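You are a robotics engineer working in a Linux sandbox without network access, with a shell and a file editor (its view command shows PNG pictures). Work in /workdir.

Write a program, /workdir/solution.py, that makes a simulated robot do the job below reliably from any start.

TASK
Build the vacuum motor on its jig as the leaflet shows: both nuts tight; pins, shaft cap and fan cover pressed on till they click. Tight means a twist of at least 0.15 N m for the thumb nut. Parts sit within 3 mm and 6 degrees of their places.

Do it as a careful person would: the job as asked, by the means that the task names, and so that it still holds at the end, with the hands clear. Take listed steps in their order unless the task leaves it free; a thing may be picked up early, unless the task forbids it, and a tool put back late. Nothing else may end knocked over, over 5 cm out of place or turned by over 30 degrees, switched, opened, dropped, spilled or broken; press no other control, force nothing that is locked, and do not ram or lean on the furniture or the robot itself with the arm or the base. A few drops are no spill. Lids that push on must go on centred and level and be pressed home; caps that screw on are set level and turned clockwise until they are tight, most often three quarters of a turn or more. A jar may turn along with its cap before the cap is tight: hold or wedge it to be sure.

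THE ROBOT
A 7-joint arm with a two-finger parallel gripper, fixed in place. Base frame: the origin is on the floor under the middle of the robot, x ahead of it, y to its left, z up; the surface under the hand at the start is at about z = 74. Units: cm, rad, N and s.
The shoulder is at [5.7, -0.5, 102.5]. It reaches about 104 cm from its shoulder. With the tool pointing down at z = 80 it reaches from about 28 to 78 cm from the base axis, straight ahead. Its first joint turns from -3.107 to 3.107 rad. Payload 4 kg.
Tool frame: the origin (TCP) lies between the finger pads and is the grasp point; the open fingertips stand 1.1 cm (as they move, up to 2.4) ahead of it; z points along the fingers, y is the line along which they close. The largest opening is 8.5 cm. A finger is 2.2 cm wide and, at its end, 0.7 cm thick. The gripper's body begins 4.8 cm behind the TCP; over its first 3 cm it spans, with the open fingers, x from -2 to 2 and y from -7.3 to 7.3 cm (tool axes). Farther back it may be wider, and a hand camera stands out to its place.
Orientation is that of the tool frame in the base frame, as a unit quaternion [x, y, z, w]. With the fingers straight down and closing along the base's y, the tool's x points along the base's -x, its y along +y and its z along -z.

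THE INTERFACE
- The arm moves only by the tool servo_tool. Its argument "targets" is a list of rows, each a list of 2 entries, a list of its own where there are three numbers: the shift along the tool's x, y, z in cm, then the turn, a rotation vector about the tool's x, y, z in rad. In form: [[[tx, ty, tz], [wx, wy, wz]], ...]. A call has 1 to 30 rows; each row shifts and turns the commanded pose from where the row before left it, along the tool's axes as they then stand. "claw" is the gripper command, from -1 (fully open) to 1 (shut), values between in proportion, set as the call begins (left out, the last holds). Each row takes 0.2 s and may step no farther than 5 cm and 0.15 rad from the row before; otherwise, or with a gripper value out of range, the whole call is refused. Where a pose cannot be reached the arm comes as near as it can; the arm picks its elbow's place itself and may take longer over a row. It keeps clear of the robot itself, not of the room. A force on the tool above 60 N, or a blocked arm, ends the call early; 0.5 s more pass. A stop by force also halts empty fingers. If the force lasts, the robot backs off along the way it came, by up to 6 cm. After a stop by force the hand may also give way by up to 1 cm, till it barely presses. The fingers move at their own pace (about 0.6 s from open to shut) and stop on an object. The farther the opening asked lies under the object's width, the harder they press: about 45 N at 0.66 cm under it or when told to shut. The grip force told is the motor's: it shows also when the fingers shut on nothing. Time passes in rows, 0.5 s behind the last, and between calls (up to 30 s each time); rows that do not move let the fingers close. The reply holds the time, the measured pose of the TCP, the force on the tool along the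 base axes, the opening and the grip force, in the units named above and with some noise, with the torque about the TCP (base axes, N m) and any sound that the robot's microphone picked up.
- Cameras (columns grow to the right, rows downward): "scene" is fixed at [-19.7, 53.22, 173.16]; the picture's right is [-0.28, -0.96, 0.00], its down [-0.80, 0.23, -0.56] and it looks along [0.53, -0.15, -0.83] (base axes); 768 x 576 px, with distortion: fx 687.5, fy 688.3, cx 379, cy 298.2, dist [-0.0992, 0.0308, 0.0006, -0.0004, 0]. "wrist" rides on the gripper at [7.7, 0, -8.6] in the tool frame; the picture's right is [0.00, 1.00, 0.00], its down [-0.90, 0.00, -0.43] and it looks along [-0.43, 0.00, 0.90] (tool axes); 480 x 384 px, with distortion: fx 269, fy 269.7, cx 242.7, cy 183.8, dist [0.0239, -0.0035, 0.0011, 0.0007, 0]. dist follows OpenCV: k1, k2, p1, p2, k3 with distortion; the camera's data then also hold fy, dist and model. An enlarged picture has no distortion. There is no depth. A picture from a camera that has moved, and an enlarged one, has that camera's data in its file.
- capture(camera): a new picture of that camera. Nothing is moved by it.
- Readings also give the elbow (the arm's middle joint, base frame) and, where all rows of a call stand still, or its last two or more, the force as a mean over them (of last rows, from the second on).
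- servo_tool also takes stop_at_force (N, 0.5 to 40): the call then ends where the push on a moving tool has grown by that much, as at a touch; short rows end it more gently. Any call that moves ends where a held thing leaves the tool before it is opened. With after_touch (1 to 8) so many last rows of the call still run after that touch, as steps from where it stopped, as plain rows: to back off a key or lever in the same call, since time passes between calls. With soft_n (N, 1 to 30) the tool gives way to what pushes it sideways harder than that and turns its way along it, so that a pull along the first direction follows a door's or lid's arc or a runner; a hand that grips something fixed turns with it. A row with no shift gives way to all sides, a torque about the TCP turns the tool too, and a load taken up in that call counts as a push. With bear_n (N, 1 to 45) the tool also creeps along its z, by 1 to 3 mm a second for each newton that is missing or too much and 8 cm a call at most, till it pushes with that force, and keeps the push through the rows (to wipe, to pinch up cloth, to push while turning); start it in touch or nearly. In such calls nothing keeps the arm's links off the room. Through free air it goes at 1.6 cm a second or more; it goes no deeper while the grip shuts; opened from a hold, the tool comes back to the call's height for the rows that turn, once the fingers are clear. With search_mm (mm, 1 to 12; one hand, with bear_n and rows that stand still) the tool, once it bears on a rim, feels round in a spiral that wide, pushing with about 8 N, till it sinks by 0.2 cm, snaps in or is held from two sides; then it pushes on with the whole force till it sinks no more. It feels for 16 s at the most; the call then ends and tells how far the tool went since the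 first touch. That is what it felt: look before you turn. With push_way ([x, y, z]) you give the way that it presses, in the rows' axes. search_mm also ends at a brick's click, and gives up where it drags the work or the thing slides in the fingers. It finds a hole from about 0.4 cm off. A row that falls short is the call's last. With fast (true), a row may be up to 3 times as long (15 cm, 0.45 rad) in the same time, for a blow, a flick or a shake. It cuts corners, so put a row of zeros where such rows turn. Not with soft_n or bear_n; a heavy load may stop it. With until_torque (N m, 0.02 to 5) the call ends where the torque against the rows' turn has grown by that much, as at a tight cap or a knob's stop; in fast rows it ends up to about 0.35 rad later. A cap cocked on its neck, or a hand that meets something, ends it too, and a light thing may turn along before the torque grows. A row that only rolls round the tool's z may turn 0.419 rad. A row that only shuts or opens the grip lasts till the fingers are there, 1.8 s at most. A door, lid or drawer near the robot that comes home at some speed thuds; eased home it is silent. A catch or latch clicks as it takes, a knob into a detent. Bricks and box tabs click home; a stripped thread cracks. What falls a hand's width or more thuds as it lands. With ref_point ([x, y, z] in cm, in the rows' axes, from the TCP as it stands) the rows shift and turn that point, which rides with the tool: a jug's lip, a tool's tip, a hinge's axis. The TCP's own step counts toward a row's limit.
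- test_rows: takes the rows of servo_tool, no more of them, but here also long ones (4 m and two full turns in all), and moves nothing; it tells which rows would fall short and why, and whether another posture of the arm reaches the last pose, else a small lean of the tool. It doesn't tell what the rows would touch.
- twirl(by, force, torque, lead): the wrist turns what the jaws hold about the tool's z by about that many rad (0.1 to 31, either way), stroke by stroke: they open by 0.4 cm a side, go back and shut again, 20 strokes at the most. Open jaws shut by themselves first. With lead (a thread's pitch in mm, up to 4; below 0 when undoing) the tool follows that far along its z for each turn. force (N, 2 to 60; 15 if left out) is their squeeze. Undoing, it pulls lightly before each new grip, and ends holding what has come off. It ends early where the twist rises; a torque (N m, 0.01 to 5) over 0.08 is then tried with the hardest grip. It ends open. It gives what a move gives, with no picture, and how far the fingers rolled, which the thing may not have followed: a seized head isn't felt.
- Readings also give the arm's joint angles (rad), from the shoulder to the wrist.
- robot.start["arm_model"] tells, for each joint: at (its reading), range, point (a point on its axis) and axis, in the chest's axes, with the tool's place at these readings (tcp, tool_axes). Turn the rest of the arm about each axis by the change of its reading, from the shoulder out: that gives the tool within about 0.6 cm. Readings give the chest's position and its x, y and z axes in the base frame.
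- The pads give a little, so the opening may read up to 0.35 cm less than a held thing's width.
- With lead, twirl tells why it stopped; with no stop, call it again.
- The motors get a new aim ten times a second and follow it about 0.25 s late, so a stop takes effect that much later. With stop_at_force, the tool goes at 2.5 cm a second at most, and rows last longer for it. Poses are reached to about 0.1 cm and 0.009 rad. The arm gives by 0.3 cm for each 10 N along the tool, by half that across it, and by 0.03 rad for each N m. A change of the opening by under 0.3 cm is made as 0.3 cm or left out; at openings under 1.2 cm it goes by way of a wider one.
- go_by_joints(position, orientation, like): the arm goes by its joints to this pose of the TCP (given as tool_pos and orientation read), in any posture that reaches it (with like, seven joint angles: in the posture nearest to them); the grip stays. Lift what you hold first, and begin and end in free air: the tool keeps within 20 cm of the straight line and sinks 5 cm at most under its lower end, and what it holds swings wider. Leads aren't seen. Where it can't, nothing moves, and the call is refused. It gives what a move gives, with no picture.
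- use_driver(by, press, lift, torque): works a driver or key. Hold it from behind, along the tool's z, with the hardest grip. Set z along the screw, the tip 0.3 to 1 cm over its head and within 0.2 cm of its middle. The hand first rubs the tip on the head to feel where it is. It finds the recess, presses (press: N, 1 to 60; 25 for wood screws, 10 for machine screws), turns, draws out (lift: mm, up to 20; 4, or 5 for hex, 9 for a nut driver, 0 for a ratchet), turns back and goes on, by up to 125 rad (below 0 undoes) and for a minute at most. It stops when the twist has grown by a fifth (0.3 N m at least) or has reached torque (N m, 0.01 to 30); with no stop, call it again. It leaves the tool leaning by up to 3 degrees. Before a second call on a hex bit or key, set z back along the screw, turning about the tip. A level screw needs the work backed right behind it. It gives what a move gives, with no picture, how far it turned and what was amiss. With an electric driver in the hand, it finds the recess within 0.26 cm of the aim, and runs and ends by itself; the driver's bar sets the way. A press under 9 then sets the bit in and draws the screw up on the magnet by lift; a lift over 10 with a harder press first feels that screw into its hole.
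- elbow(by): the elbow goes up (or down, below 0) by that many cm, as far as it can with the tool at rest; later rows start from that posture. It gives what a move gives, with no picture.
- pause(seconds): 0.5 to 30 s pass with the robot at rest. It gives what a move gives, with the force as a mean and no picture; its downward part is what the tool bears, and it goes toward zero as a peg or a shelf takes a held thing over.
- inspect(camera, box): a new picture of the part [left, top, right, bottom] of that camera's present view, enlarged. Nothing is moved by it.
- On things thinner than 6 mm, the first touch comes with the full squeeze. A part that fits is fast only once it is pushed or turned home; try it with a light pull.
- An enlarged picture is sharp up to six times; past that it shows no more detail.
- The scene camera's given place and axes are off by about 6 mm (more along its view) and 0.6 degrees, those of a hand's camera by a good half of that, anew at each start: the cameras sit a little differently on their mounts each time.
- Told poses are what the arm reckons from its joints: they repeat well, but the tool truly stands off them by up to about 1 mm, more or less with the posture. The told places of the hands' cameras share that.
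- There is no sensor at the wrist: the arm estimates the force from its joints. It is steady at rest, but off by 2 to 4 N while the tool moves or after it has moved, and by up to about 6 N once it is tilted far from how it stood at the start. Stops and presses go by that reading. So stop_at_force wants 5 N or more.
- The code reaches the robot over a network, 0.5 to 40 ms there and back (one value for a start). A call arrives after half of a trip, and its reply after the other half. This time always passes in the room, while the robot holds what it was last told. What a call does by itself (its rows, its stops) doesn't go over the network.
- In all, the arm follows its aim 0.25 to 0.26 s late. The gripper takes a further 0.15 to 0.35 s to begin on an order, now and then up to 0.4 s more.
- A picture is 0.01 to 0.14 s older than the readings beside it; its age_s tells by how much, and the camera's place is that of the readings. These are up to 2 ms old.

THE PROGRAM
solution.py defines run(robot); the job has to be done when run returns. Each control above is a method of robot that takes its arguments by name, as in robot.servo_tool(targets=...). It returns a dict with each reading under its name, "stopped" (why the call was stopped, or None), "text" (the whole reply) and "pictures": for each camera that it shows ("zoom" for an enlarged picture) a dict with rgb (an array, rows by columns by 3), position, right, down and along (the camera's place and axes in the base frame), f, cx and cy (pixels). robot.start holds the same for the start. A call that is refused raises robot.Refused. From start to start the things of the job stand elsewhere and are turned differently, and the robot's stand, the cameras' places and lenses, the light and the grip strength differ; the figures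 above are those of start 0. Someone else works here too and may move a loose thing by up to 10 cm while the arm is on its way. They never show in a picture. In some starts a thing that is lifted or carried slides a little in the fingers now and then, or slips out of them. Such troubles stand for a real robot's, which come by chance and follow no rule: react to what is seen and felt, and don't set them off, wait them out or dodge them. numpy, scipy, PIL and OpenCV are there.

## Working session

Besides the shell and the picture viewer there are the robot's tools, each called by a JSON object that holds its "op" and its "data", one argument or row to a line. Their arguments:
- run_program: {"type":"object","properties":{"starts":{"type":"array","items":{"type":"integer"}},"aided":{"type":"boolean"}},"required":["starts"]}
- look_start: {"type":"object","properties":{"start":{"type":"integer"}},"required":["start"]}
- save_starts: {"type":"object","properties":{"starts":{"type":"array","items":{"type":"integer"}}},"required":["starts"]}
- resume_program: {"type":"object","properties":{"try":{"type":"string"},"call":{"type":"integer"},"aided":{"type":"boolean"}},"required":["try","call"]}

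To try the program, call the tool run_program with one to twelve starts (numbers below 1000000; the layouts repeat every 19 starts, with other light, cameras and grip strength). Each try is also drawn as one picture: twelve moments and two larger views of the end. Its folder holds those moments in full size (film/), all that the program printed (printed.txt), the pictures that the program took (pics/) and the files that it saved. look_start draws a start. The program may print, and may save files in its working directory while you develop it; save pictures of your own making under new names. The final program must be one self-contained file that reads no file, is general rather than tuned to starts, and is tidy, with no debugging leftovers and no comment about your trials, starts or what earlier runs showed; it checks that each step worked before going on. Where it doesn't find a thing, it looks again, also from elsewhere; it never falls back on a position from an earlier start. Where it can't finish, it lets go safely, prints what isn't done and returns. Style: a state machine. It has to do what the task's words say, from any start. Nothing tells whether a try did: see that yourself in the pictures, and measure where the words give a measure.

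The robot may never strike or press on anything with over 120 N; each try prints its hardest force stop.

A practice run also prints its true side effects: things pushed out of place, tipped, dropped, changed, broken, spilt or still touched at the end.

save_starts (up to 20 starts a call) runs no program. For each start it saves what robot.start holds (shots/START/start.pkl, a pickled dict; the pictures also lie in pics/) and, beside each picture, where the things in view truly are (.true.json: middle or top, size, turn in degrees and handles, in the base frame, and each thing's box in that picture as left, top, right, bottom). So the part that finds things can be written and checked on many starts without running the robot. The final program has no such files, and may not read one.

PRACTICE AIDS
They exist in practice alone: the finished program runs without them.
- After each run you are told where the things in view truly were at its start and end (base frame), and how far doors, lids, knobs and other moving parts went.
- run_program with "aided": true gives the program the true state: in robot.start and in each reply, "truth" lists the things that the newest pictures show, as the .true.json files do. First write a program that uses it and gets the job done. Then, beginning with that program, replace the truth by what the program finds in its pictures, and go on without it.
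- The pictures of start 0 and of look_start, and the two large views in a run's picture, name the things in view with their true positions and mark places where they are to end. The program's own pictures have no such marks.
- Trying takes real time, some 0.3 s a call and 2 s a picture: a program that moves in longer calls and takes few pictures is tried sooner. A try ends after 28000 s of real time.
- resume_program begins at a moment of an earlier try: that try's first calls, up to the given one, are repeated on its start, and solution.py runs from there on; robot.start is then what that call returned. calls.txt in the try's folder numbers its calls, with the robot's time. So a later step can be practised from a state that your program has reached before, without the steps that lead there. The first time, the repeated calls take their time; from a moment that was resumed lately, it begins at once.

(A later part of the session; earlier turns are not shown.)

```bash
cd /workdir/dev; cat m4_vision.py m5_finder.py
```

```text
from m3_parts import *


# ---------------------------------------------------------------- pictures and how a shape is fitted to them

def ramp(value, low, high):
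    return np.clip((value - low) / (high - low), 0.0, 1.0)


def eye_of(data):
    axes = Rotation.from_matrix(np.column_stack([data["right"], data["down"], data["along"]])).as_matrix()
    return pose(data["position"], axes)


class Picture:
    """An undistorted picture with the pose of its camera (x right, y down, z along the view).

    hand is the gripper as it stood at that moment, for it may hide things.
    """

    def __init__(self, data, eye, hand=None):
        self.rgb, self.f = data["rgb"], data["f"]
        self.centre = np.array([data["cx"], data["cy"]])
        self.size = np.array(self.rgb.shape[1::-1])
        self.eye, self.hand = eye, hand
        self.tone = cv2.GaussianBlur(np.log(self.rgb.astype(np.float32) + 25), (0, 0), 0.8)
        self.grains = {}

    def project(self, points):
        seen = (points - self.eye[:3, 3]) @ self.eye[:3, :3]
        return self.centre + self.f * seen[..., :2] / np.maximum(seen[..., 2:], 0.5)

    def inside(self, pixels, margin=2):
        near = np.abs(pixels - (self.size - 1) / 2) <= (self.size - 1) / 2 - margin
        return near[..., 0] & near[..., 1]

    def scale(self, point):
        """Pixels to the cm at that point."""
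        return self.f / max((point - self.eye[:3, 3]) @ self.eye[:3, 2], 0.5)

    def read(self, layer, pixels, outside=0.0):
        """The layer's values at the pixels."""
        index = np.rint(pixels).astype(np.int32)
        values = layer[np.clip(index[..., 1], 0, self.size[1] - 1), np.clip(index[..., 0], 0, self.size[0] - 1)]
        return np.where(self.inside(pixels, 0), values, np.float32(outside))

    def normals(self, points, directions):
        along = self.project(points + 0.01 * directions) - self.project(points)
        along /= np.maximum(np.linalg.norm(along, axis=-1, keepdims=True), 1e-9)
        return along[..., ::-1] * [1, -1]

    def grain(self, blur):
        """Edges as complex numbers: the size tells how clear one is, the angle is twice that of its normal."""
        blur = 1.5 ** round(np.log(max(blur, 0.7)) / np.log(1.5))
        if blur not in self.grains:
            self.grains = dict(list(self.grains.items())[-2:])
            tone = cv2.GaussianBlur(self.tone, (0, 0), blur)
            slope = (cv2.Sobel(tone, -1, 1, 0) + 1j * cv2.Sobel(tone, -1, 0, 1)) * (np.hypot(blur, 1.0) / 8)
            field = (slope ** 2).sum(2)
            self.grains[blur] = (field / (np.abs(field) + 0.09 ** 2)).astype(np.complex64)
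        return self.grains[blur]

    def agreement(self, pixels, normals, blur):
        """How well edges with these normals lie at the pixels, from -1 to 1."""
        return (self.read(self.grain(blur), pixels) * (normals[..., 0] - 1j * normals[..., 1]) ** 2).real

    @cached_property
    def colours(self):
        """How much each pixel is of each named colour, from 0 to 1."""
        red, green, blue = np.moveaxis(np.log(cv2.GaussianBlur(self.rgb.astype(np.float32), (0, 0), 0.8) + 10), 2, 0)
        warm, cold, light = red - green, blue - green, np.maximum(np.maximum(red, green), blue)
        shades = {"mat": ramp(-warm, 0.14, 0.28) * ramp(-cold, 0.0, 0.1),
                  "red": ramp(warm, 0.25, 0.5) * ramp(warm + 2 * cold, -0.2, 0.2),
                  "blue": ramp(cold, 0.15, 0.35) * ramp(-warm, 0.15, 0.35),
                  "dark": ramp(np.percentile(light, 70) - light, 0.5, 1.1)}
        shades["warm"] = ramp(warm - cold, 0.25, 0.6) * (1 - shades["red"])
        shades["dim"] = 1 - np.max([shades[name] for name in ("mat", "red", "blue", "warm")], axis=0)
        shades["pale"] = shades["dim"] * (1 - shades["dark"])
        shades["hole"] = np.maximum(shades["mat"], shades["dark"])
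        return {name: shade.astype(np.float16) for name, shade in shades.items()}

    def edge_offsets(self, pixels, normals, reach):
        """How far along each normal the likeliest edge lies within reach (pixels), and how clear it is (0 to 1)."""
        count = int(np.ceil(reach)) + 2
        steps = np.arange(-count, count + 1.0)
        spots = pixels[:, None] + steps[:, None] * normals[:, None]
        side = normals[:, None, ::-1] * [1, -1]
        profile = sum(cv2.remap(self.tone, (spots + k * side).astype(np.float32), None, cv2.INTER_LINEAR,
                                borderMode=cv2.BORDER_REPLICATE) for k in (-1.5, 0.0, 1.5)) / 3
        slope = np.linalg.norm(profile[:, 2:] - profile[:, :-2], axis=2) / 2
        before, here, after = slope[:, :-2], slope[:, 1:-1], slope[:, 2:]
        clear = np.where((here >= before) & (here > after), here ** 2 / (here ** 2 + 0.045 ** 2), 0.0)
        best = np.argmax(clear * here ** 0.3 * np.exp(-(steps[2:-2] / reach) ** 2), axis=1)
        pick = np.arange(len(pixels)), best
        fine = 0.5 * (before[pick] - after[pick]) / np.minimum(before[pick] - 2 * here[pick] + after[pick], -1e-9)
        return steps[2:-2][best] + np.clip(fine, -0.5, 0.5), clear[pick]


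def in_sight(points, eye, things):
    """Which points none of the things hides from eye."""
    way = eye - points
    length = np.linalg.norm(way, axis=1)[:, None]
    steps = np.cumsum(np.clip(0.03 * 1.2 ** np.arange(64), 0.0, np.linspace(0.25, 0.5, 64))) + 0.09
    rays = points[:, None] + (np.minimum(steps, length - 4.0) / length)[..., None] * way[:, None]
    hidden = np.zeros(rays.shape[:2], bool)
    for thing in things:
        near = np.linalg.norm(rays - thing.middle, axis=2) < thing.kind.radius
        if near.any():
            hidden[near] |= thing.distance(rays[near]) < -0.035
    return ~hidden.any(1)


def shown_edges(thing, picture, others=()):
    """The edge samples of the thing, in its own frame, that the picture should show."""
    eye = picture.eye[:3, 3]
    edges = thing.kind.outline(carry(inverse(thing.pose), eye))
    rays = edges[:, :3] - carry(inverse(thing.pose), eye)
    edges = edges[np.abs((rays * edges[:, 3:]).sum(1)) < 0.97 * np.linalg.norm(rays, axis=1)]
    edges = edges[picture.inside(picture.project(carry(thing.pose, edges[:, :3])), 3)]
    screens = [thing] + [other for other in list(others) + [picture.hand] if other not in (None, thing)]
    return edges[in_sight(carry(thing.pose, edges[:, :3]), eye, screens)]


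def misfits(picture, place, edges, reach):
    """For edge samples at that place: the points, how far the picture's edges lie off them (cm), how that changes
    as a point moves, and how clear the edges are. reach is in cm."""
    points = carry(place, edges[:, :3])
    if not len(points):
        return points, np.zeros(0), points, np.zeros(0)
    pixels, normals = picture.project(points), picture.normals(points, edges[:, 3:] @ place[:3, :3].T)
    scale = picture.scale(points.mean(0))
    offsets, clear = picture.edge_offsets(pixels, normals, np.clip(reach * scale, 1.5, 30))
    depth = (points - picture.eye[:3, 3]) @ picture.eye[:3, 2]
    slopes = np.column_stack([picture.f * normals, -((pixels - picture.centre) * normals).sum(1)])
    slopes = slopes @ picture.eye[:3, :3].T / (depth[:, None] * scale)
    return points, offsets / scale, slopes, clear * picture.inside(pixels)


def trust(picture, point, offsets, clear, reach):
    """Weights for misfits, which fall off as they grow beyond what reach allows."""
    return clear / (1 + (offsets / max(reach / 2.5, 0.7 / picture.scale(point))) ** 2) ** 2


def seek(thing, views, spread, about):
    """The step, drawn within the spread, that lays the thing's edges best on those of the pictures."""
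    dice, best, width = np.random.default_rng(0), np.zeros(6), np.array(spread, float)
    size = max(np.max(width[:3]), np.max(width[3:]) * thing.kind.radius * 0.6)
    while size > 0.08:
        steps = np.vstack([best, best + dice.normal(size=(700, 6)) * width])
        scores = -0.006 * ((steps / spread) ** 2).sum(1)
        turns = Rotation.from_rotvec(steps[:, 3:]).as_matrix()
        for picture, edges in views:
            edges = edges[::1 + len(edges) // 120]
            points = carry(thing.pose, edges[:, :3])
            moved = np.einsum("kij,nj->kni", turns, carry(inverse(about), points)) + steps[:, None, :3]
            normals = picture.normals(points, edges[:, 3:] @ thing.pose[:3, :3].T)
            blur = min(0.2 * size, 0.15 * thing.kind.radius) * picture.scale(thing.middle)
            scores += picture.agreement(picture.project(carry(about, moved)), normals, blur).mean(1) / len(views)
        best, width, size = steps[np.argmax(scores)], width * 0.45, size * 0.45
    return best


def fit(thing, pictures, spread, others=(), about=None):
    """Fits the thing to the pictures. Gives its pose and the share of its edges that the pictures bear out.

    spread tells how far it may be off: shifts along and turns round the axes of the pose about, which is the
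    thing's middle with the base's axes unless it is given.
    """
    spread = np.maximum(spread, 1e-4)
    about = pose(thing.middle) if about is None else about

    def views_at(place):
        views = [(picture, shown_edges(Thing(thing.kind, place), picture, screens)) for picture in pictures]
        return [view for view in views if len(view[1]) >= 12]

    def place_of(step):
        return about @ nudge(step) @ inverse(about) @ thing.pose

    screens = [other for other in others if other is not thing]
    views = views_at(thing.pose)
    if not views:
        return thing.pose, 0.0
    step = seek(thing, views, spread, about)
    views = views_at(place_of(step))
    for reach in (0.2, 0.15, 0.12, 0.09, 0.07, 0.06):
        matrix, pull = np.diag(spread ** -2.0), -step / spread ** 2
        for picture, edges in views:
            points, offsets, slopes, clear = misfits(picture, place_of(step), edges, reach)
            slopes = slopes @ about[:3, :3]
            rows = np.hstack([slopes, np.cross(carry(inverse(about), points) - step[:3], slopes)])
            noise = 0.05 + 1.0 / picture.scale(thing.middle)
            weighted = rows.T * trust(picture, thing.middle, offsets, clear, reach) / noise ** 2
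            matrix, pull = matrix + weighted @ rows, pull + weighted @ offsets
        step = step + np.linalg.solve(matrix, pull)
    return place_of(step), support(place_of(step), views)


def support(place, views):
    """The share of the edges in the views that lie on clear edges of the pictures."""
    shares = []
    for picture, edges in views:
        points = carry(place, edges[:, :3])
        normals = picture.normals(points, edges[:, 3:] @ place[:3, :3].T)
        shares.append(picture.agreement(picture.project(points), normals, 0.025 * picture.scale(points.mean(0))))
    shares = np.concatenate(shares + [[0.0]])
    return float(shares.sum() / max(len(shares), 40))


def traced(thing, picture, others):
    """The thing's kind with its edges moved onto those that the picture shows."""
    kind, edges = copy(thing.kind), shown_edges(thing, picture, others)
    points, offsets, slopes, clear = misfits(picture, thing.pose, edges, 0.06)
    edges[:, :3] = carry(inverse(thing.pose), points + slopes * (offsets / (slopes ** 2).sum(1))[:, None])
    kind.edges, kind.barrels, kind.underside = edges[clear > 0.4], [], []
    return kind


def fit_mount(thing, pictures, others, pivot):
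    """Fits a level thing together with how the camera leans about the pivot, a point in the camera's axes.
    Gives the thing's pose and that lean."""
    eyes, step = [picture.eye for picture in pictures], np.zeros(8)
    spread = np.array([2.0, 2.0, 1.0, 0.002, 0.002, 0.1, 0.005, 0.005])
    about, place = pose(thing.middle), thing.pose
    for slack, reach in ((0.5, 0.1), (0.1, 0.1), (0.0, 0.1), (0.0, 0.08), (0.0, 0.06), (0.0, 0.06)):
        matrix, pull = np.diag(spread ** -2.0), -step / spread ** 2
        for picture in pictures:
            seen = Thing(thing.kind, place)
            if slack:
                seen.pose, _ = fit(seen, [picture], slack * np.array([1, 1, 0.5, 0.02, 0.02, 0.06]), others=())
            edges = shown_edges(seen, picture, [other for other in others if other is not thing])
            points, offsets, slopes, clear = misfits(picture, seen.pose, edges, reach)
            weights = trust(picture, thing.middle, offsets, clear, reach) / 0.06 ** 2
            offsets = offsets + (slopes * (points - carry(place, edges[:, :3]))).sum(1)
            leaning = np.cross(slopes @ picture.eye[:3, :3], carry(inverse(picture.eye), points) - pivot)
            rows = np.hstack([slopes, np.cross(points - about[:3, 3], slopes), leaning[:, :2]])
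            matrix, pull = matrix + rows.T * weights @ rows, pull + rows.T * weights @ offsets
        step = step + np.linalg.solve(matrix, pull)
        place = about @ nudge(step[:6]) @ inverse(about) @ thing.pose
        lean = pose(pivot, turn([*step[6:], 0.0])) @ pose(-pivot)
        for picture, eye in zip(pictures, eyes):
            picture.eye = eye @ lean
    return place, lean
from m4_vision import *


# ---------------------------------------------------------------- finding things

class Likeness:
    """What a thing looks like from above in one of its rests: spots of each colour, spots beside it, and edges."""

    def __init__(self, kind, rest):
        self.kind, self.rest = kind, rest
        self.cell = np.clip(kind.radius / 22, 0.07, 0.3)
        span = np.arange(-kind.radius - 1, kind.radius + 1, self.cell)
        heights = np.arange(carry(rest, kind.skin)[:, 2].max() + 0.005, 0, -0.07)
        grid = np.stack(np.meshgrid(span, span, heights, indexing="ij"), -1)
        own = carry(inverse(rest), grid)
        shapes = kind.paint + kind.solids
        within = np.stack([shape.distance(own) <= 0.03 for shape in shapes], -1)
        covered, first = within.any((2, 3)), within.any(3).argmax(2)
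        rows, columns = np.indices(first.shape)
        tops = grid[rows, columns, first]
        names = np.array([shape.colour or "" for shape in shapes])[within[rows, columns, first].argmax(2)]
        self.spots = {}
        for name in sorted(set(names[covered]) - {""}):
            depth = ndimage.distance_transform_edt(covered & (names == name))
            if depth.max() * self.cell >= 0.2:
                self.spots[name] = thinned(tops[depth >= min(0.6 * depth.max(), 0.5 / self.cell)], 20)
        gap, nearest = ndimage.distance_transform_edt(~covered, return_indices=True)
        beside = np.dstack([tops[..., :2], tops[nearest[0], nearest[1], 2] * 0.7])
        self.beside = thinned(beside[np.abs(gap * self.cell - 0.6) < self.cell], 24)
        eye = np.array([0.01, 0.0, 500.0])
        edges = kind.outline(carry(inverse(rest), eye))
        edges = thinned(edges[in_sight(carry(rest, edges[:, :3]), eye, [Thing(kind, rest)])], 60)
        self.edges = placed(rest, edges)
        self.edges = self.edges[np.abs(self.edges[:, 5]) < 0.7]
        self.pace = np.clip(kind.radius / 9, 0.2, 0.7)
        self.period = kind.period if abs(rest[2, 2]) > 0.99 else 2 * np.pi
        count = int(self.period * min(kind.radius / self.pace / 1.6, 5))
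        self.yaws = np.linspace(0, self.period, max(count, 1), endpoint=False)

    def colouring(self, picture, places, beside=True):
        """How well the picture's colours suit the thing at each of the places (poses of the floor under it)."""
        def share(name, spots):
            points = np.einsum("kij,nj->kni", places[:, :3, :3], spots) + places[:, None, :3, 3]
            return picture.read(picture.colours[name], picture.project(points), 0.6).mean(1)

        shares = [share(name, spots) + 0.05 for name, spots in self.spots.items()]
        return np.prod(shares, axis=0) ** (1 / len(shares)) * (ramp(share("mat", self.beside), 0.1, 0.6) if beside else 1)

    def scan(self, picture, floor, shelf):
        """The likeliest places in one picture, with their scores: on the mat, or on top of the thing shelf."""
        rays = (np.array([(0, 0), (1, 0), (0, 1), (1, 1)]) * picture.size - picture.centre) / picture.f
        rays = np.column_stack([rays, np.ones(4)]) @ picture.eye[:3, :3].T
        seen = picture.eye[:3, 3] + rays * ((floor - picture.eye[2, 3]) / np.minimum(rays[:, 2], -0.4))[:, None]
        seen, beside = (shelf.skin, False) if shelf else (seen, True)
        xs, ys = (np.arange(seen[:, k].min(), seen[:, k].max(), self.pace) for k in (0, 1))
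        grid = np.stack(np.meshgrid(xs, ys, [floor]), -1).reshape(-1, 3)
        grid = grid[picture.inside(picture.project(grid + Z * self.edges[:, 2].mean()), 6)]
        grid = grid[shelf.distance(grid) < 0.1] if shelf else grid
        for name, spots in self.spots.items():
            grid = grid[self.has_near(picture, name, grid, spots)]
        if not len(grid):
            return []
        best = []
        for yaw in self.yaws:
            places = np.tile(spin(Z, yaw), (len(grid), 1, 1))
            places[:, :3, 3] = grid
            scores = self.colouring(picture, places, beside)
            places, scores = places[scores > 0.25], scores[scores > 0.25]
            if len(places):
                points = carry(spin(Z, yaw), self.edges[:, :3]) + places[:, None, :3, 3]
                normals = picture.normals(points[len(points) // 2], carry(spin(Z, yaw), self.edges[:, 3:]))
                blur = 0.5 * self.pace * picture.scale(grid.mean(0))
                pixels = picture.project(points)
                shown = np.maximum(picture.inside(pixels).mean(1), 0.4)
                scores = scores * picture.agreement(pixels, normals, blur).mean(1) / shown ** 0.6
                best += [(scores[k], places[k]) for k in np.argsort(-scores)[:25] if scores[k] > 0.06]
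        return best

    def has_near(self, picture, name, grid, spots):
        """Whether that colour shows near enough to each grid point for the thing to be there."""
        size = 2 * int(np.linalg.norm(spots[:, :2], axis=1).min() * picture.scale(grid.mean(0)) + 2) + 1 if len(grid) else 1
        layer = cv2.dilate(picture.colours[name].astype(np.float32), np.ones((min(size, 201),) * 2, np.uint8))
        return picture.read(layer, picture.project(grid + Z * spots[:, 2].mean())) > 0.3


def thinned(rows, count):
    return rows[np.unique(np.linspace(0, len(rows) - 1, count).astype(int))] if len(rows) else rows


@lru_cache(None)
def likeness_of(kind, index):
    return Likeness(kind, kind.rests[index])


def sightings(kind, pictures, floor, others=(), rests=(0,), shelf=None, most=10):
    """Where the pictures seem to show a thing of that kind, best first, as pairs of a score and a thing."""
    guesses = [(score, place, likeness_of(kind, index)) for index in rests for picture in pictures
               for score, place in likeness_of(kind, index).scan(picture, floor, shelf)]
    tried, found = [], []
    for _, place, likeness in sorted(guesses, key=lambda guess: -guess[0]):
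        thing = Thing(kind, place @ likeness.rest)
        if len(tried) == most:
            break
        turns = [abs(wrap(heading(place[:3, 0]) - heading(old[:3, 0]), likeness.period or 0.1))
                 for old, same in tried if same is likeness and apart(place, old) < 0.5 * kind.radius]
        if len(turns) > 1 or (turns and turns[0] < 0.4):
            continue
        if any(overlap(thing, other) for other in others):
            continue
        tried.append((place, likeness))
        shots = best_shots(thing, pictures)
        yaw = 0.15 * (len(likeness.yaws) > 1)
        thing.pose, borne = fit(thing, shots, (0.4, 0.4, 0.03, 0, 0, yaw), others)
        under = (thing.pose @ inverse(likeness.rest))[None]
        found.append((borne * max(likeness.colouring(shot, under, not shelf)[0] for shot in shots), thing))
    return sorted(found, key=lambda pair: -pair[0])


def overlap(one, other):
    """Whether two things would stand in each other, so that one of them can't be there."""
    if np.linalg.norm(one.middle - other.middle) > one.kind.radius + other.kind.radius:
        return False
    small, large = sorted((one, other), key=lambda thing: thing.kind.radius)
    return np.mean(large.distance(small.skin) < 0.05) > 0.3 or np.linalg.norm(one.middle - other.middle) < 1.0


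def best_shots(thing, pictures):
    """The one or two pictures that show the most of the thing, and from most nearly above."""
    def merit(picture):
        way = picture.eye[:3, 3] - thing.middle
        return picture.inside(picture.project(thing.skin)).mean() + 0.3 * unit(way)[2]

    ranked = sorted(pictures, key=merit, reverse=True)
    return [picture for picture in ranked[:2] if merit(picture) > merit(ranked[0]) - 0.15]


# ---------------------------------------------------------------- finding a thing that has tumbled

TUMBLE_PACE = 0.24
VIVID = (BEARING, PIN, NUT, SPACER, CAP, SEAL)


def attitudes(kind):
    """All the ways in which a thing of that kind may be turned, a small angle apart."""
    tilts = np.arccos(np.linspace(1, -1, int(4 * np.pi / TUMBLE_PACE ** 2)))
    rolls = np.linspace(0, kind.period, 1 + int(kind.period / TUMBLE_PACE), endpoint=False)
    return [spin(Z, 2.4 * k) @ spin(Y, tilt) @ spin(Z, roll)
            for k, tilt in enumerate(tilts[tilts <= kind.most_tilt]) for roll in rolls]


@lru_cache(1000)
def edges_from(kind, way):
    """Some of the edges that a thing shows from that direction in its own axes, measured from its middle."""
    eye = kind.middle + 30 * unit(way)
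    edges = kind.outline(eye)
    edges = edges[np.abs(edges[:, 3:] @ unit(way)) < 0.9]
    return placed(pose(-kind.middle), thinned(edges[in_sight(edges[:, :3], eye, [Thing(kind, UPRIGHT)])], 48))


def tint_of(kind, picture):
    """How much each pixel is of one of the kind's own colours."""
    names = {shape.colour for shape in kind.solids + kind.paint} - {None, "dark", "hole"}
    names = names & {"red", "blue", "warm"} or names
    return np.max([picture.colours[name] for name in names], axis=0).astype(np.float32)


def coloured_fit(thing, pictures, spread, others):
    """As fit; but where a vivid thing's colour doesn't show beside its edges, they are those of something else."""
    place, borne = fit(thing, pictures, spread, others)
    shares = [[0.0]]
    for picture in pictures if thing.kind in VIVID else ():
        layer = cv2.dilate(tint_of(thing.kind, picture), np.ones((1 + int(0.5 * picture.scale(thing.middle)),) * 2))
        points = carry(place, shown_edges(Thing(thing.kind, place), picture, others)[:, :3])
        shares.append(picture.read(layer, picture.project(points)) > 0.4)
    return place, borne if thing.kind not in VIVID or np.concatenate(shares).mean() > 0.55 else 0.0


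def spots_for(kind, pictures, point, reach, pace, others, floor):
    """The places round the point where the middle of a thing might be: its colour shows, and something bears it."""
    span = np.arange(-reach, reach + pace, pace)
    spots = point + np.stack(np.meshgrid(span, span, span[point[2] + span > floor + 0.3]), -1).reshape(-1, 3)
    shown = 0
    for picture in pictures:
        layer = cv2.dilate(tint_of(kind, picture), np.ones((1 + int(1.8 * kind.radius * picture.scale(point)),) * 2))
        shown = shown + (picture.read(layer, picture.project(spots)) > 0.4)
    spots = spots[shown >= min(len(pictures), 2)]
    room = np.min([spots[:, 2] - floor] + [other.distance(spots) for other in others
                                           if other.distance(point) < 1.8 * reach + kind.radius], axis=0)
    return spots[(room < 0.8 * kind.radius + pace) & (room > (0.25 if kind.radius < 3 else -1.0))]


def hunt(kind, pictures, point, reach, others, floor):
    """Looks round the point for a thing that may lie anyhow and on anything, in pictures from several sides.
    Gives its likeliest pose and the share of its edges that the pictures bear out."""
    pace, guesses = np.clip(kind.radius / 8, 0.2, 0.7), []
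    spots = spots_for(kind, pictures, point, reach, pace, others, floor)
    views = [(picture, picture.inside(picture.project(spots))) for picture in pictures]
    counts = np.maximum(sum(inside for _, inside in views), min(len(pictures), 2))
    for axes in attitudes(kind) if len(spots) else ():
        scores = np.zeros(len(spots))
        above = spots[:, 2] + carry(axes, kind.skin - kind.middle)[:, 2].min() > floor - 1.5 * pace
        for picture, inside in views:
            way = tuple(np.round(5 * unit((picture.eye[:3, 3] - point) @ axes[:3, :3])))
            edges, chosen = placed(axes, edges_from(kind, way)), inside & above
            if len(edges) and chosen.any():
                scores[chosen] += picture.agreement(picture.project(spots[chosen, None] + edges[:, :3]),
                                                    picture.normals(point + edges[:, :3], edges[:, 3:]),
                                                    0.5 * pace * picture.scale(point)).sum(1) / max(len(edges), 30)
        best = np.argmax(scores / counts)
        guesses.append((scores[best] / counts[best], pose(spots[best]) @ axes @ pose(-kind.middle)))
    found = [(UPRIGHT, 0.0)]
    for _, place in sorted(guesses, key=lambda guess: -guess[0])[:24]:
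        for spread in ([pace] * 3 + [0.15] * 3, [0.1] * 3 + [0.04] * 3):
            place, borne = coloured_fit(Thing(kind, place), pictures, spread, others)
        skin = carry(place, kind.skin)
        if skin[:, 2].min() > floor - 0.3 and all(np.mean(other.distance(skin) < -0.3) < 0.3 for other in others):
            found.append((place, borne))
    return max(found, key=lambda pair: pair[1])


def at_rest(thing, floor):
    """The nearest pose in which the thing lies on the floor in one of its rests."""
    kind, up = thing.kind, thing.pose[2, :3]
    ups = [(rest @ spin(Z, roll))[2, :3] for rest in kind.rests for roll in np.arange(0, 2 * np.pi, kind.period or 0.02)]
    axes = thing.pose[:3, :3] @ between(max(ups, key=up.dot), up)
    return shift(*thing.middle[:2], floor) @ kind.settled(pose(axes=axes))
```

```bash
cd /workdir/dev; cat m6_hand.py m7_arm.py
```

```text
from m5_finder import *


# ---------------------------------------------------------------- the hand's shape and the arm's reach

SHOULDER = np.array([6.0, 0.0, 102.5])
UPPER_ARM, FOREARM, WRIST = 42.1, 31.4, 30.95
WIDEST = 8.52
PAD = 1.1


def tip_of(opening):
    """How far the fingertips stand ahead of the TCP."""
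    return np.sqrt(5.715 ** 2 - (opening / 2 - 0.49) ** 2) - 3.28


def tip_corners(opening):
    return np.array([(x, s * (opening / 2 + y), tip_of(opening)) for x in (-PAD, PAD) for y in (0, 0.7) for s in SIDES])


def hand_at(tool, opening):
    return Thing(hand_kind(round(float(opening), 1)), tool)


@lru_cache(None)
def hand_kind(opening):
    """The gripper in the tool frame; what lies farther from the fingertips has more of a margin round it."""
    gap, tip = opening / 2, tip_of(opening)
    finger = [(PAD, gap, gap + 0.7, tip - 3.75, tip), (0.7, gap, gap + 1.35, tip - 3.9, tip - 0.62),
              (1.4, gap, gap + 3.0, tip - 6.1, tip - 3.8), (1.5, gap + 1.5, 7.1, -9.0, tip - 4.6),
              (2.0, 0.6 * gap, 5.5, -6.0, tip - 5.95)]
    solids = [Box((-x, x), (s * y0, s * y1), (z0, z1)) for x, y0, y1, z0, z1 in finger for s in SIDES]
    solids += [Box((-2.0, 2.0), (-5.5, 5.5), (-10.2, -4.8)),
               Box((-5.9, 0), (-2.1, 2.1), (-12.5, -7.9)), Box((6.0, 10.5), (-2.8, 2.8), (-14.0, -7.7)),
               Box((0, 8.4), (-5.0, 5.0), (-17.2, -13.2)), Round(4.1, -14, -10.0), Round(5.2, -36, -14)]
    return Kind("hand", solids, [np.zeros((0, 6))])


OPEN_FINGERS = Kind(
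    "open fingers",
    [Box((-1.05, 1.05), (s * 4.33, s * 4.9), (-2.65, 1.0)) for s in SIDES],
    [line((x, s * y, 0.35), (x, s * y, z), 16)
     for x, y, z in ((PAD, 4.95, -2.45), (PAD, 4.42, -2.45), (-PAD, 4.28, -2.25)) for s in SIDES]
    + [line((-0.5, s * 4.28, 1.05), (0.5, s * 4.28, 1.05), 8) for s in SIDES]
    + [line((PAD, s * 4.53, -2.7), (PAD, s * 4.93, -2.7), 8) for s in SIDES])
BETWEEN_PADS = np.array([0.0, 0.0, -0.5])


def tool_at(joints):
    """The tool's pose at these joint angles, to within a cm or so."""
    upper = turn(Z * joints[0]) @ turn(Y * joints[1])
    fore = upper @ turn(-Z * joints[2]) @ turn(Y * joints[3])
    axes = fore @ turn(-Z * joints[4]) @ turn(Y * joints[5]) @ turn(Z * (np.pi - joints[6]))
    return pose(SHOULDER + UPPER_ARM * upper[:, 2] + FOREARM * fore[:, 2] + WRIST * axes[:, 2], axes)


def joints_for(tool, like=np.zeros(7)):
    """The joint angles for the pose with the elbow up, and with the wrist turned the way nearest to like."""
    way = wrist_of(tool) - SHOULDER
    length = np.linalg.norm(way)
    raised = np.arccos(np.clip((UPPER_ARM ** 2 + length ** 2 - FOREARM ** 2) / (2 * UPPER_ARM * length), -1, 1))
    folded = np.arccos(np.clip((length ** 2 - UPPER_ARM ** 2 - FOREARM ** 2) / (2 * UPPER_ARM * FOREARM), -1, 1))
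    bearing, leaning = heading(way), np.arccos(way[2] / length) - raised
    x, _, z = tool[:3, :3].T @ turn(Z * bearing) @ turn(Y * (leaning + folded))
    swing = like[4] + wrap(-heading(z) - like[4], np.pi)
    bend = np.arctan2(z @ level(-swing), z[2])
    roll = like[6] + wrap(np.pi - heading(x @ turn(-Z * swing) @ turn(Y * bend)) - like[6])
    return np.array([bearing, leaning, 0.0, folded, swing, bend, roll])


def wrist_of(tool):
    return tool[:3, 3] - WRIST * tool[:3, 2]


def slack(joints):
    """How near the arm is to a limit of its joints; below 0 it is beyond one."""
    return min(joints[3] - 0.32, 2.38 - joints[3], 1.9 - abs(joints[5]), 2.7 - abs(joints[6]))


def raised(tool, height):
    """The pose that much higher, drawn toward the robot and leant outward as far as the arm's joints ask."""
    tool = shift(z=height) @ tool
    for _ in range(12):
        way = wrist_of(tool) - SHOULDER
        over = np.linalg.norm(way[:2]) - np.sqrt(72.6 ** 2 - way[2] ** 2)
        tool = pose(-max(over, 0.0) * level(heading(way))) @ tool
        if joints_for(tool)[5] < 1.92:
            break
        tool = pose(tool[:3, 3], turn(0.05 * np.cross(level(heading(way)), Z)) @ tool[:3, :3])
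    return tool


def gap_between(one, others, most):
    """The least distance between one thing and the others, or most where it is more than that."""
    skin = one.skin
    for other in others:
        if one.distance(other.middle) < other.kind.radius + most:
            near = skin[np.linalg.norm(skin - other.middle, axis=1) < other.kind.radius + most]
            if len(near):
                most = min(most, other.distance(near).min())
            if most > 0 and other.kind.radius < 10:
                most = min(most, one.distance(other.skin).min())
            if most <= 0:
                break
    return most


def clearance(tool, opening, things, floor, most=0.5):
    """How far hand and forearm keep from the things; below 0 where they touch them or the floor."""
    hand, (bearing, leaning) = hand_at(tool, opening), joints_for(tool)[:2]
    if hand.skin[:, 2].min() < floor - 0.03:
        return -1.0
    elbow = SHOULDER + UPPER_ARM * (np.sin(leaning) * level(bearing) + np.cos(leaning) * Z)
    forearm = np.linspace(wrist_of(tool), elbow, 9)
    for thing in things:
        if thing.middle[2] + thing.kind.radius > forearm[:, 2].min() - 7:
            most = min(most, thing.distance(forearm).min() - 6.0)
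    return gap_between(hand, things, most)


def joint_path(start, first, goal, last):
    """Poses and joint angles from start to goal, a row apart, as the joints turn evenly from first to last."""
    misses = [step_of(inverse(tool_at(joints)) @ tool) for tool, joints in ((start, first), (goal, last))]
    rough = [tool_at(joints) for joints in np.linspace(first, last, 7)]
    rows = max(max(np.linalg.norm(step[:3]) / 4.7, np.linalg.norm(step[3:]) / 0.143)
               for step in (step_of(inverse(a) @ b) for a, b in zip(rough, rough[1:])))
    count = 2 + int(6 * rows)
    angles = np.linspace(first, last, count)
    return [tool_at(joints) @ nudge(miss) for joints, miss in zip(angles, np.linspace(*misses, count))], angles


def straight_path(start, goal, pace=4.0, turn_pace=0.13):
    """Poses on the straight line from start to goal, no more than a row apart."""
    step = step_of(inverse(start) @ goal)
    count = 1 + int(max(np.linalg.norm(step[:3]) / pace, np.linalg.norm(step[3:]) / turn_pace))
    return [start @ nudge(step * k / count) for k in range(1, count + 1)]


def rows_through(poses):
    return [row for a, b in zip(poses, poses[1:]) if not np.allclose(a, b, atol=0.005)
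            for row in straight_path(a, b, 4.95, 0.149)] or poses[-1:]
from m6_hand import *


# ---------------------------------------------------------------- the robot

STILL = [[0.0, 0.0, 0.0], [0.0, 0.0, 0.0]]


class Dropped(Trouble):
    """What the fingers held is no longer between them."""


class Arm:
    """Moves the tool and takes pictures with the hand's camera."""

    def __init__(self, robot):
        self.robot = robot
        self.lens = robot.start["pictures"]["wrist"]
        self.drift = np.zeros(6)
        self.mounts, self.mount_error = [], np.eye(4)
        self.held, self.held_width, self.clicks, self.fell_short = None, 0.0, 0, False
        self.pose = self.aim = self.reply = None
        self.note(robot.start)
        self.mount = inverse(self.told) @ eye_of(self.lens)

    def note(self, reply, doubt=1.0):
        """Takes in a reply. The pose that the motors aim at is reckoned from the rows; doubt tells how far that
        reckoning gives way to the measured pose, which the joints' friction scatters."""
        before = self.pose
        self.clicks += reply is not self.reply and reply.get("heard") in ("snap", "click")
        self.fell_short = "out of reach" in reply.get("text", "")
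        self.reply, self.opening, self.joints = reply, reply["opening"], np.array(reply["joint angles"])
        self.told = pose(reply["tool_pos"], Rotation.from_quat(reply["orientation"]).as_matrix())
        self.pose = pose(self.told[:3, 3] + self.drift[:3], turn(self.drift[3:]) @ self.told[:3, :3])
        off = step_of(inverse(self.aim) @ self.pose) if doubt < 1 else None
        near = doubt < 1 and np.linalg.norm(off[:3]) < 0.3 and np.linalg.norm(off[3:]) < 0.025
        self.aim = self.aim @ nudge(doubt * off) if near else self.pose
        if self.held:
            self.held.pose = self.pose @ inverse(before) @ self.held.pose
            if self.opening < self.held_width - min(0.6, 0.55 * self.held_width):
                name, self.held = self.held.kind.name, None
                raise Dropped(f"the {name} left the fingers")
        return reply

    def run(self, path, rest=1, **options):
        """Goes through the poses, and tells why it stopped short of the last one, if it did."""
        path = path + path[-1:] * rest
        for first in range(0, len(path), 30):
            part = path[first:first + 30]
            steps = [step_of(inverse(a) @ b) for a, b in zip([self.aim] + part, part)]
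            reply = self.robot.servo_tool(targets=[[step[:3].tolist(), step[3:].tolist()] for step in steps], **options)
            self.aim = part[-1]
            if self.note(reply, 1.0 if reply["stopped"] else 0.3)["stopped"] or self.fell_short:
                return reply["stopped"] or "out of reach"
        return None

    def move(self, goal, within=0.4, pace=4.0, **options):
        """Goes straight to the goal, and again where it ends too far off."""
        for _ in range(3):
            stopped = self.run(straight_path(self.aim, goal, pace), **options)
            if stopped or apart(self.pose, goal) < within:
                return stopped
        return None

    def swing(self, path, joints):
        """Goes to the path's end by the joints, into that posture; where that is refused, along the path by rows."""
        goal = path[-1]
        axes = Rotation.from_matrix(turn(-self.drift[3:]) @ goal[:3, :3]).as_quat()
        try:
            reply = self.robot.go_by_joints(position=(goal[:3, 3] - self.drift[:3]).tolist(), orientation=axes.tolist(),
                                            like=joints.tolist())
        except self.robot.Refused:
            return self.run(rows_through([self.aim] + path))
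        self.aim = goal
        return self.note(reply, 1.0 if reply["stopped"] else 0.3)["stopped"]

    def feel(self, way, force, pace=0.5):
        """Goes along way (a shift in the base frame) till the push has grown by force; tells whether it did."""
        return bool(self.run(straight_path(self.aim, pose(way) @ self.aim, pace), stop_at_force=force))

    def creep(self, way, pace=0.1):
        """Moves the motors' aim by way (a shift in the base frame), whether the tool can follow or not."""
        count = int(np.ceil(np.linalg.norm(way) / pace - 0.01))
        row = [(self.pose[:3, :3].T @ way / count).tolist(), STILL[1]]
        return self.note(self.robot.servo_tool(targets=[row] * count))

    def bear(self, way, force, seconds, **options):
        """Pushes along the direction way with that force."""
        way = (self.pose[:3, :3].T @ way).tolist()
        rows = [STILL] * int(seconds / 0.2)
        return self.note(self.robot.servo_tool(targets=rows, bear_n=force, push_way=way, **options))

    def open_to(self, opening):
        self.held = None
        self.note(self.robot.servo_tool(targets=[STILL], claw=float(np.clip(1 - 2 * opening / WIDEST, -1, 1))), 0.0)

    def rise(self, height):
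        return self.move(raised(self.aim, height), within=1.0)

    def picture(self, points=None, box=(0, 0, 480, 384)):
        """A picture, enlarged round the points or to the box."""
        if points is not None:
            seen = carry(inverse(self.pose @ self.mount @ self.mount_error), points)
            pixels = [self.lens["cx"], self.lens["cy"]] + self.lens["f"] * seen[:, :2] / np.maximum(seen[:, 2:], 1)
            size = np.array(self.lens["rgb"].shape[1::-1])
            low, high = np.clip(pixels.min(0), 0, size), np.clip(pixels.max(0), 0, size)
            half = size * np.clip(((high - low) / size).max(), 1 / 6, 1) / 2
            middle = np.clip((low + high) / 2, half, size - half)
            box = np.concatenate([middle - half, middle + half])
        data = self.robot.inspect(camera="wrist", box=[int(round(edge)) for edge in box])["pictures"]["zoom"]
        eye = eye_of(data)
        if self.mounts is not None:
            self.mounts.append(step_of(inverse(self.told @ self.mount) @ eye))
        tool = eye @ inverse(self.mount)
        self.drift = np.concatenate([tool[:3, 3] - self.told[:3, 3], step_of(tool @ inverse(self.told))[3:]])
        self.note(self.reply, 0.0)
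        return Picture(data, eye @ self.mount_error, hand_at(self.pose, self.opening))

    def overview(self):
        """A picture from the fixed camera."""
        height, width = self.robot.start["pictures"]["scene"]["rgb"].shape[:2]
        data = self.robot.inspect(camera="scene", box=[0, 0, width, height])["pictures"]["zoom"]
        return Picture(data, eye_of(data))

    def picture_of(self, thing, margin=0.8):
        return self.picture(np.vstack([thing.skin + s * margin * axis for s in SIDES for axis in (X, Y, Z)]))

    def settle_mount(self, pictures):
        """Fixes the camera's told place on the tool as the mean of those seen, and measures by pictures of the open
        fingers how its true place differs."""
        self.mount, self.mounts = self.mount @ nudge(np.mean(self.mounts, axis=0)), None
        fingers, about = Thing(OPEN_FINGERS, np.eye(4)), pose(BETWEEN_PADS, self.mount[:3, :3])
        for picture in pictures:
            picture.eye, picture.hand = self.mount, None
        for spread in ((0.4, 0.4, 0.4, 0, 0, 0.01), (0.1, 0.1, 0.2, 0, 0, 0.01)):
            fingers.pose, _ = fit(fingers, pictures, spread, about=about)
        self.mount_error = inverse(fingers.pose @ self.mount) @ self.mount

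    def view_pose(self, point, distance, yaw, slant):
        """The tool's pose that shows the point in the free upper half of the picture.

        The camera is on the hand's side toward yaw and looks that way, slant from straight down."""
        ray = turn(Y * 0.2) @ self.mount[:3, 2]
        axes = hand_axes(yaw, slant + angle_between(ray, Z))
        return pose(point - axes @ (self.mount[:3, 3] + distance * ray), axes)
```

```bash
cd /workdir/dev; cat m8_bench.py
```

```text
from m7_arm import *


# ---------------------------------------------------------------- what is known of the bench

LARGE = (BRACKET, IMPELLER, COVER, FRAME, STATOR, ROTOR, SEAL)
SMALL = (HOLDER, HOLDER, BEARING, BEARING, NUT, NUT, SPACER, COLLAR, CAP, PIN, PIN)
LIKELY, SEEN, MADE_OUT = 0.22, 0.35, 0.45
HALVES = ((15, 10, 265, 210), (215, 10, 465, 210))
FINGERS_BOX = (60, 180, 420, 384)
RINGS = ([(40, 42, 0.0), (60, 42, 0.0), (84, 46, 0.4)], [(93, 48, 0.5), (70, 42, 0.1), (49, 42, 0.0)])
FARTHEST_LEFT = 1.3
EASY_POSTURE = (0.25, 0.0, 1.6, 0.0, 1.25)
MAP_CORNER, MAP_SIZE, MAP_CELL = np.array([-60.0, -120.0]), (380, 480), 0.5
TABLE_TOP = 74.0
CELLS = np.dstack([np.moveaxis(np.indices(MAP_SIZE), 0, -1) * MAP_CELL + MAP_CORNER, np.full(MAP_SIZE, TABLE_TOP)])


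class Bench:
    """Keeps track of the fixtures, the loose parts and the parts that are built in."""

    def __init__(self, arm):
        self.arm, self.floor = arm, TABLE_TOP
        self.jig = self.stand = self.leaflet = None
        self.loose, self.built, self.missing = [], [], list(LARGE + SMALL)
        self.ghosts, self.shunned, self.merits, self.tumbled = [], [], {}, set()
        self.table = np.zeros(MAP_SIZE, bool)

    def things(self, but=None):
        return [thing for thing in [self.jig, self.stand, self.leaflet] + self.built + self.loose
                if thing not in (None, but)]

    # ------------------------------------------------------------ getting about

    def route(self, goal, lifts):
        """Poses and joint angles that take the hand, and what it holds, from over its place to over the goal."""
        arm, things = self.arm, self.things(but=self.arm.held)

        def free(tool, margin):
            load = arm.held and Thing(arm.held.kind, tool @ inverse(arm.pose) @ arm.held.pose)
            if load and (gap_between(load, things, margin) < margin or load.skin[:, 2].min() < self.floor + margin):
                return False
            return clearance(tool, arm.opening, things, self.floor + margin, margin) >= margin

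        for margin in (2.0, 0.6):
            for lift in lifts:
                height = max(min(arm.aim[2, 3], self.floor + 20), goal[2, 3]) + lift
                up, over = (raised(tool, max(height - tool[2, 3], 0)) for tool in (arm.aim, goal))
                first = arm.joints + joints_for(up, arm.joints) - joints_for(arm.aim, arm.joints)
                across, angles = joint_path(up, first, over, joints_for(over, joints_for(goal)))
                ends = straight_path(up, arm.aim, 2.0)[:-1] + straight_path(over, goal, 2.0)[:-1]
                if all(free(tool, margin) for tool in across[1:]) and all(free(tool, 0.01) for tool in ends):
                    return across, angles
        return None, None

    def travel(self, goal, detours=2):
        """Goes up, across and down to the goal: by rows where the arm is at ease, else by its joints. Where there is
        no such way, it goes by an easy posture near the robot, first on its own side, then on the goal's."""
        arm = self.arm
        for attempt, lifts in enumerate(((-50, -6, 0, 3, 6, 10, 14, 19, 25), (3, 6, 10, 14, 19, 25), (12, 18, 25))):
            across, angles = self.route(goal, lifts)
            if across is None and detours:
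                bearing, *_, roll = arm.joints if detours > 1 else joints_for(goal)
                self.travel(tool_at([bearing, *EASY_POSTURE, np.clip(roll, -2.0, 2.0)]), 0)
                return self.travel(goal, detours - 1)
            if across is None:
                raise Trouble("the arm finds no way there")
            if not attempt and angles[:, 5].min() > 0.5 and abs(angles[0, 2]) < 0.45:
                stopped = arm.run(rows_through([arm.aim] + across + [goal]))
            else:
                stopped = apart(arm.aim, across[0]) > 0.1 and arm.move(across[0], within=2.0)
                legs = 1 + int(np.abs(angles[-1] - angles[0])[:6].max() / 0.9)
                marks = np.linspace(0, len(across) - 1, legs + 1).round().astype(int)
                for first, last in zip(marks, marks[1:]):
                    stopped = stopped or arm.swing(across[first + 1:last + 1], angles[last])
                stopped = stopped or (apart(arm.aim, goal) > 0.1 and arm.move(goal))
            if not stopped and apart(arm.pose, goal) < 0.6:
                return
        raise Trouble("the arm does not get there")

    def can_look_from(self, tool):
        joints, things = joints_for(tool), self.things(but=self.arm.held)
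        return slack(joints) > 0 and joints[5] > 0.2 and clearance(tool, self.arm.opening, things, self.floor + 2, 2) >= 2

    def view(self, point, distance, swing=0.0, slant=0.0):
        """Takes the camera to where it looks at the point, as nearly in the way asked as arm and room allow."""
        bearing = heading(point - SHOULDER)
        ways = [(abs(more) + abs(aside) * 0.6 + back / 25, more, aside, back) for back in (0, 6, 14)
                for more in (0, 0.15, 0.3, 0.45, 0.6, 0.8, -0.2) for aside in (0, -0.4, 0.4, -0.9, 0.9, -1.5, 1.5)]
        for _, more, aside, back in sorted(ways):
            tool = self.arm.view_pose(point, distance + back, bearing + np.clip(swing + aside, -2.2, 2.2), slant + more)
            if self.can_look_from(tool):
                return self.travel(tool)
        raise Trouble("the camera can't get there")

    def outlooks(self, thing):
        """The close views that can be had of the thing: a cost, the way from it to the camera and the tool's pose."""
        arm, bearing, found = self.arm, heading(thing.middle - SHOULDER), []
        points, distance = carry(thing.pose, thinned(thing.kind.edges, 40)[:, :3]), 19 + 1.1 * thing.kind.radius
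        for swing in (0.0, -0.7, 0.7, -1.4, 1.4, -2.1, 2.1):
            for slant in (-0.3, 0.0, 0.25, 0.5, 0.75, 1.0):
                for back in (0, 7, 15):
                    tool = arm.view_pose(thing.middle, distance + back, bearing + swing, slant)
                    if self.can_look_from(tool):
                        eye = (tool @ arm.mount)[:3, 3]
                        cost = 0.12 * abs(swing) + back / 20 + 0.5 * max(0.6 - joints_for(tool)[5], 0)
                        found.append((cost, in_sight(points, eye, self.things(but=thing) + [thing]).mean(), eye, tool))
                        break
        if not found:
            raise Trouble(f"the camera can't get to the {thing.kind.name}")
        most = max(shown for _, shown, _, _ in found) + 0.01
        return [(cost + 2 * (1 - shown / most), unit(eye - thing.middle), tool) for cost, shown, eye, tool in found]

    # ------------------------------------------------------------ looking over the whole bench

    def sweep(self, offset=0.0):
        """Pictures of the table from arcs round the robot."""
        stops, pictures = [], []
        for k, bearing in enumerate(np.arange(FARTHEST_LEFT - offset, -1.6, -0.46)):
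            for radius, distance, slant in RINGS[k % 2]:
                point = SHOULDER * [1, 1, 0] + radius * level(bearing) + self.floor * Z
                if np.linalg.norm(CELLS[self.table] - point, axis=1).min(initial=np.inf) < 5:
                    stops.append((point, distance, 0.0, slant))
        for stop in stops:
            try:
                self.view(*stop)
            except Trouble:
                continue
            pictures += [self.arm.picture(box=box) for box in HALVES]
        return [picture for picture in pictures if np.mean(picture.colours["mat"] > 0.5) > 0.1]

    def map_table(self, pictures):
        """Finds the table's outline from where the mat shows."""
        mat = np.any([picture.read(picture.colours["mat"], picture.project(CELLS)) > 0.6 for picture in pictures], axis=0)
        labels, count = ndimage.label(ndimage.binary_opening(mat, iterations=3))
        largest = labels == 1 + np.argmax(np.bincount(labels.ravel(), minlength=count + 2)[1:])
        outline = cv2.convexHull(np.argwhere(largest)[:, ::-1].astype(np.int32))
        self.table = cv2.fillConvexPoly(np.zeros(MAP_SIZE, np.uint8), outline, 1) > 0

    def find_leaflet(self, picture):
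        """Finds the leaflet, which the arm has to keep clear of, by its outline and by the mat before its foot."""
        feet, best = CELLS[::3, ::3].reshape(-1, 1, 3), (0.0, None)
        face, outline = thinned(LEAFLET.skin, 30), rectangle((-21.1, 21.1), (0, 30), 0)[::2]
        for yaw in np.arange(0, 2 * np.pi, 0.08):
            place, before = spin(Z, yaw) @ LEAFLET_TILT, carry(spin(Z, yaw), line((-20, -3, 0), (20, -3, 0), 8)[:, :3])
            near = feet[picture.read(picture.colours["mat"], picture.project(feet + before)).mean(1) > 0.4]
            near = near[picture.read(picture.colours["mat"], picture.project(near + carry(place, face)), 1).mean(1) < 0.3]
            if len(near):
                points = near + carry(place, outline[:, :3])
                normals = picture.normals(points, carry(place, outline[:, 3:]))
                scores = picture.agreement(picture.project(points), normals, 2.5).mean(1)
                best = max(best, (scores.max(), pose(near[scores.argmax(), 0]) @ place), key=lambda pair: pair[0])
        if best[0] > LIKELY:
            self.leaflet = Thing(LEAFLET, best[1])
            self.leaflet.pose, _ = fit(self.leaflet, [picture], (1.0, 1.0, 0.1, 0, 0, 0.04))

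    def find_fixtures(self, pictures):
        for name, kind in (("jig", JIG), ("stand", STAND)):
            found = sightings(kind, pictures, self.floor, self.things())
            if getattr(self, name) is None and found and found[0][0] > LIKELY:
                setattr(self, name, found[0][1])
        return self.jig is not None and self.stand is not None

    def find_missing(self, pictures, fallen=False):
        """Looks in the pictures for the parts whose places aren't known; with fallen, however they may lie.

        Small parts look much alike, so they vie for each place, first also with those not yet seen from close by."""
        small = list(dict.fromkeys(SMALL))
        for group, contest in [([kind], False) for kind in LARGE] + [(small, True), (small, False)]:
            found, settled = [], [thing for thing in self.things() if not (contest and thing in self.merits)]
            for kind in (kind for kind in group if kind in self.missing):
                rests = range(len(kind.rests)) if fallen else (0,)
                found += sightings(kind, pictures, self.floor, settled, rests)
                if fallen or kind.radius < 2:
                    for shelf, height in self.shelves():
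                        found += sightings(kind, pictures, height, settled, rests, shelf)
            found = [(score * thing.kind.radius ** 0.3, thing) for score, thing in found if score > LIKELY]
            for merit, thing in sorted(found, key=lambda pair: -pair[0]):
                self.enter(thing, merit)

    def enter(self, thing, merit):
        """Takes a sighting for a missing part, unless its place is better explained otherwise."""
        taken = self.things() + [ghost for ghost in self.ghosts if ghost.kind is thing.kind]
        rivals = [other for other in taken if overlap(thing, other)]
        if thing.kind in self.missing and all(other.kind is not thing.kind and self.merits.get(other, np.inf) < merit - 0.1
                                              for other in rivals):
            for other in rivals:
                self.lose(other)
            self.missing.remove(thing.kind)
            self.loose.append(thing)
            if thing.kind in SMALL:
                self.merits[thing] = merit

    def lose(self, thing):
        """Takes note that the part isn't where it was thought to be."""
        self.loose.remove(thing)
        self.missing.append(thing.kind)

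    def review(self, pictures):
        """Brings what is known of the loose parts in line with new pictures."""
        for thing in list(self.loose):
            shots = [shot for shot in best_shots(thing, pictures) if shot.inside(shot.project(thing.skin)).all()
                     and in_sight(thing.skin, shot.eye[:3, 3], self.things(but=thing) + [shot.hand]).mean() > 0.7]
            if shots and fit(thing, shots, (0.2, 0.2, 0.03, 0, 0, 0.05), self.things())[1] < LIKELY:
                self.lose(thing)
        known = set(self.loose)
        self.find_missing(pictures, fallen=True)
        self.tumbled |= set(self.loose) - known

    def comb(self, kind, point, offset):
        """Looks for a missing part in ever more thorough ways, and pauses after each: on flat places round the point,
        if there is one; leaning on things or lying on them there; all over the table."""
        if point is not None:
            point, pictures = np.append(point[:2], self.floor), []
            for swing, slant in ((0.0, 0.0), (1.5, 0.2), (-1.5, 0.2)):
                self.view(point, 38, swing, slant)
                pictures += [self.arm.picture(box=box) for box in HALVES]
                yield self.review(pictures[-2:])
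            place, borne = hunt(kind, pictures, point + Z * 6, 9.0, self.things(), self.floor)
            if borne > SEEN:
                thing = Thing(kind, place)
                self.tumbled.add(thing)
                yield self.enter(thing, 1.0)
        yield self.review(self.sweep(offset))

    def shelves(self):
        """The flat things on which a small part may lie, each with the height of its top."""
        tops = {JIG: PLATE_TOP, STAND: 3.15, FRAME: 0.6, BRACKET: 2.08, IMPELLER: 1.0}
        return [(thing, thing.pose[2, 3] + tops[thing.kind]) for thing in self.things() if thing.kind in tops]

    def calibrate(self, earlier):
        """Looks at the fingers, and at the jig from several sides, which tells both where the jig is and how the
        camera sits on the hand; puts the earlier pictures right."""
        arm, jig, pictures, fingers = self.arm, self.jig, [], []
        arm.open_to(WIDEST)
        for swing, slant in ((1.7, 0.0), (1.0, 0.5), (0.0, 0.35), (0.0, -0.3), (-1.0, 0.5), (-1.7, 0.0)):
            self.view(jig.middle, 29, swing, slant)
            pictures.append(arm.picture_of(jig, 1.2))
            if slant <= 0:
                fingers.append(arm.picture(box=FINGERS_BOX))
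        arm.settle_mount(fingers)
        for picture in pictures:
            picture.eye = picture.eye @ arm.mount_error
        pivot = carry(inverse(arm.mount @ arm.mount_error), BETWEEN_PADS)
        jig.pose, lean = fit_mount(jig, pictures, self.things(), pivot)
        arm.mount_error, self.floor = arm.mount_error @ lean, jig.pose[2, 3]
        for picture in earlier:
            picture.eye = picture.eye @ arm.mount_error
        self.stand.pose[2, 3] = self.floor
        self.stand.pose, _ = fit(self.stand, best_shots(self.stand, earlier), (0.5, 0.5, 0, 0, 0, 0.1), self.things())
```

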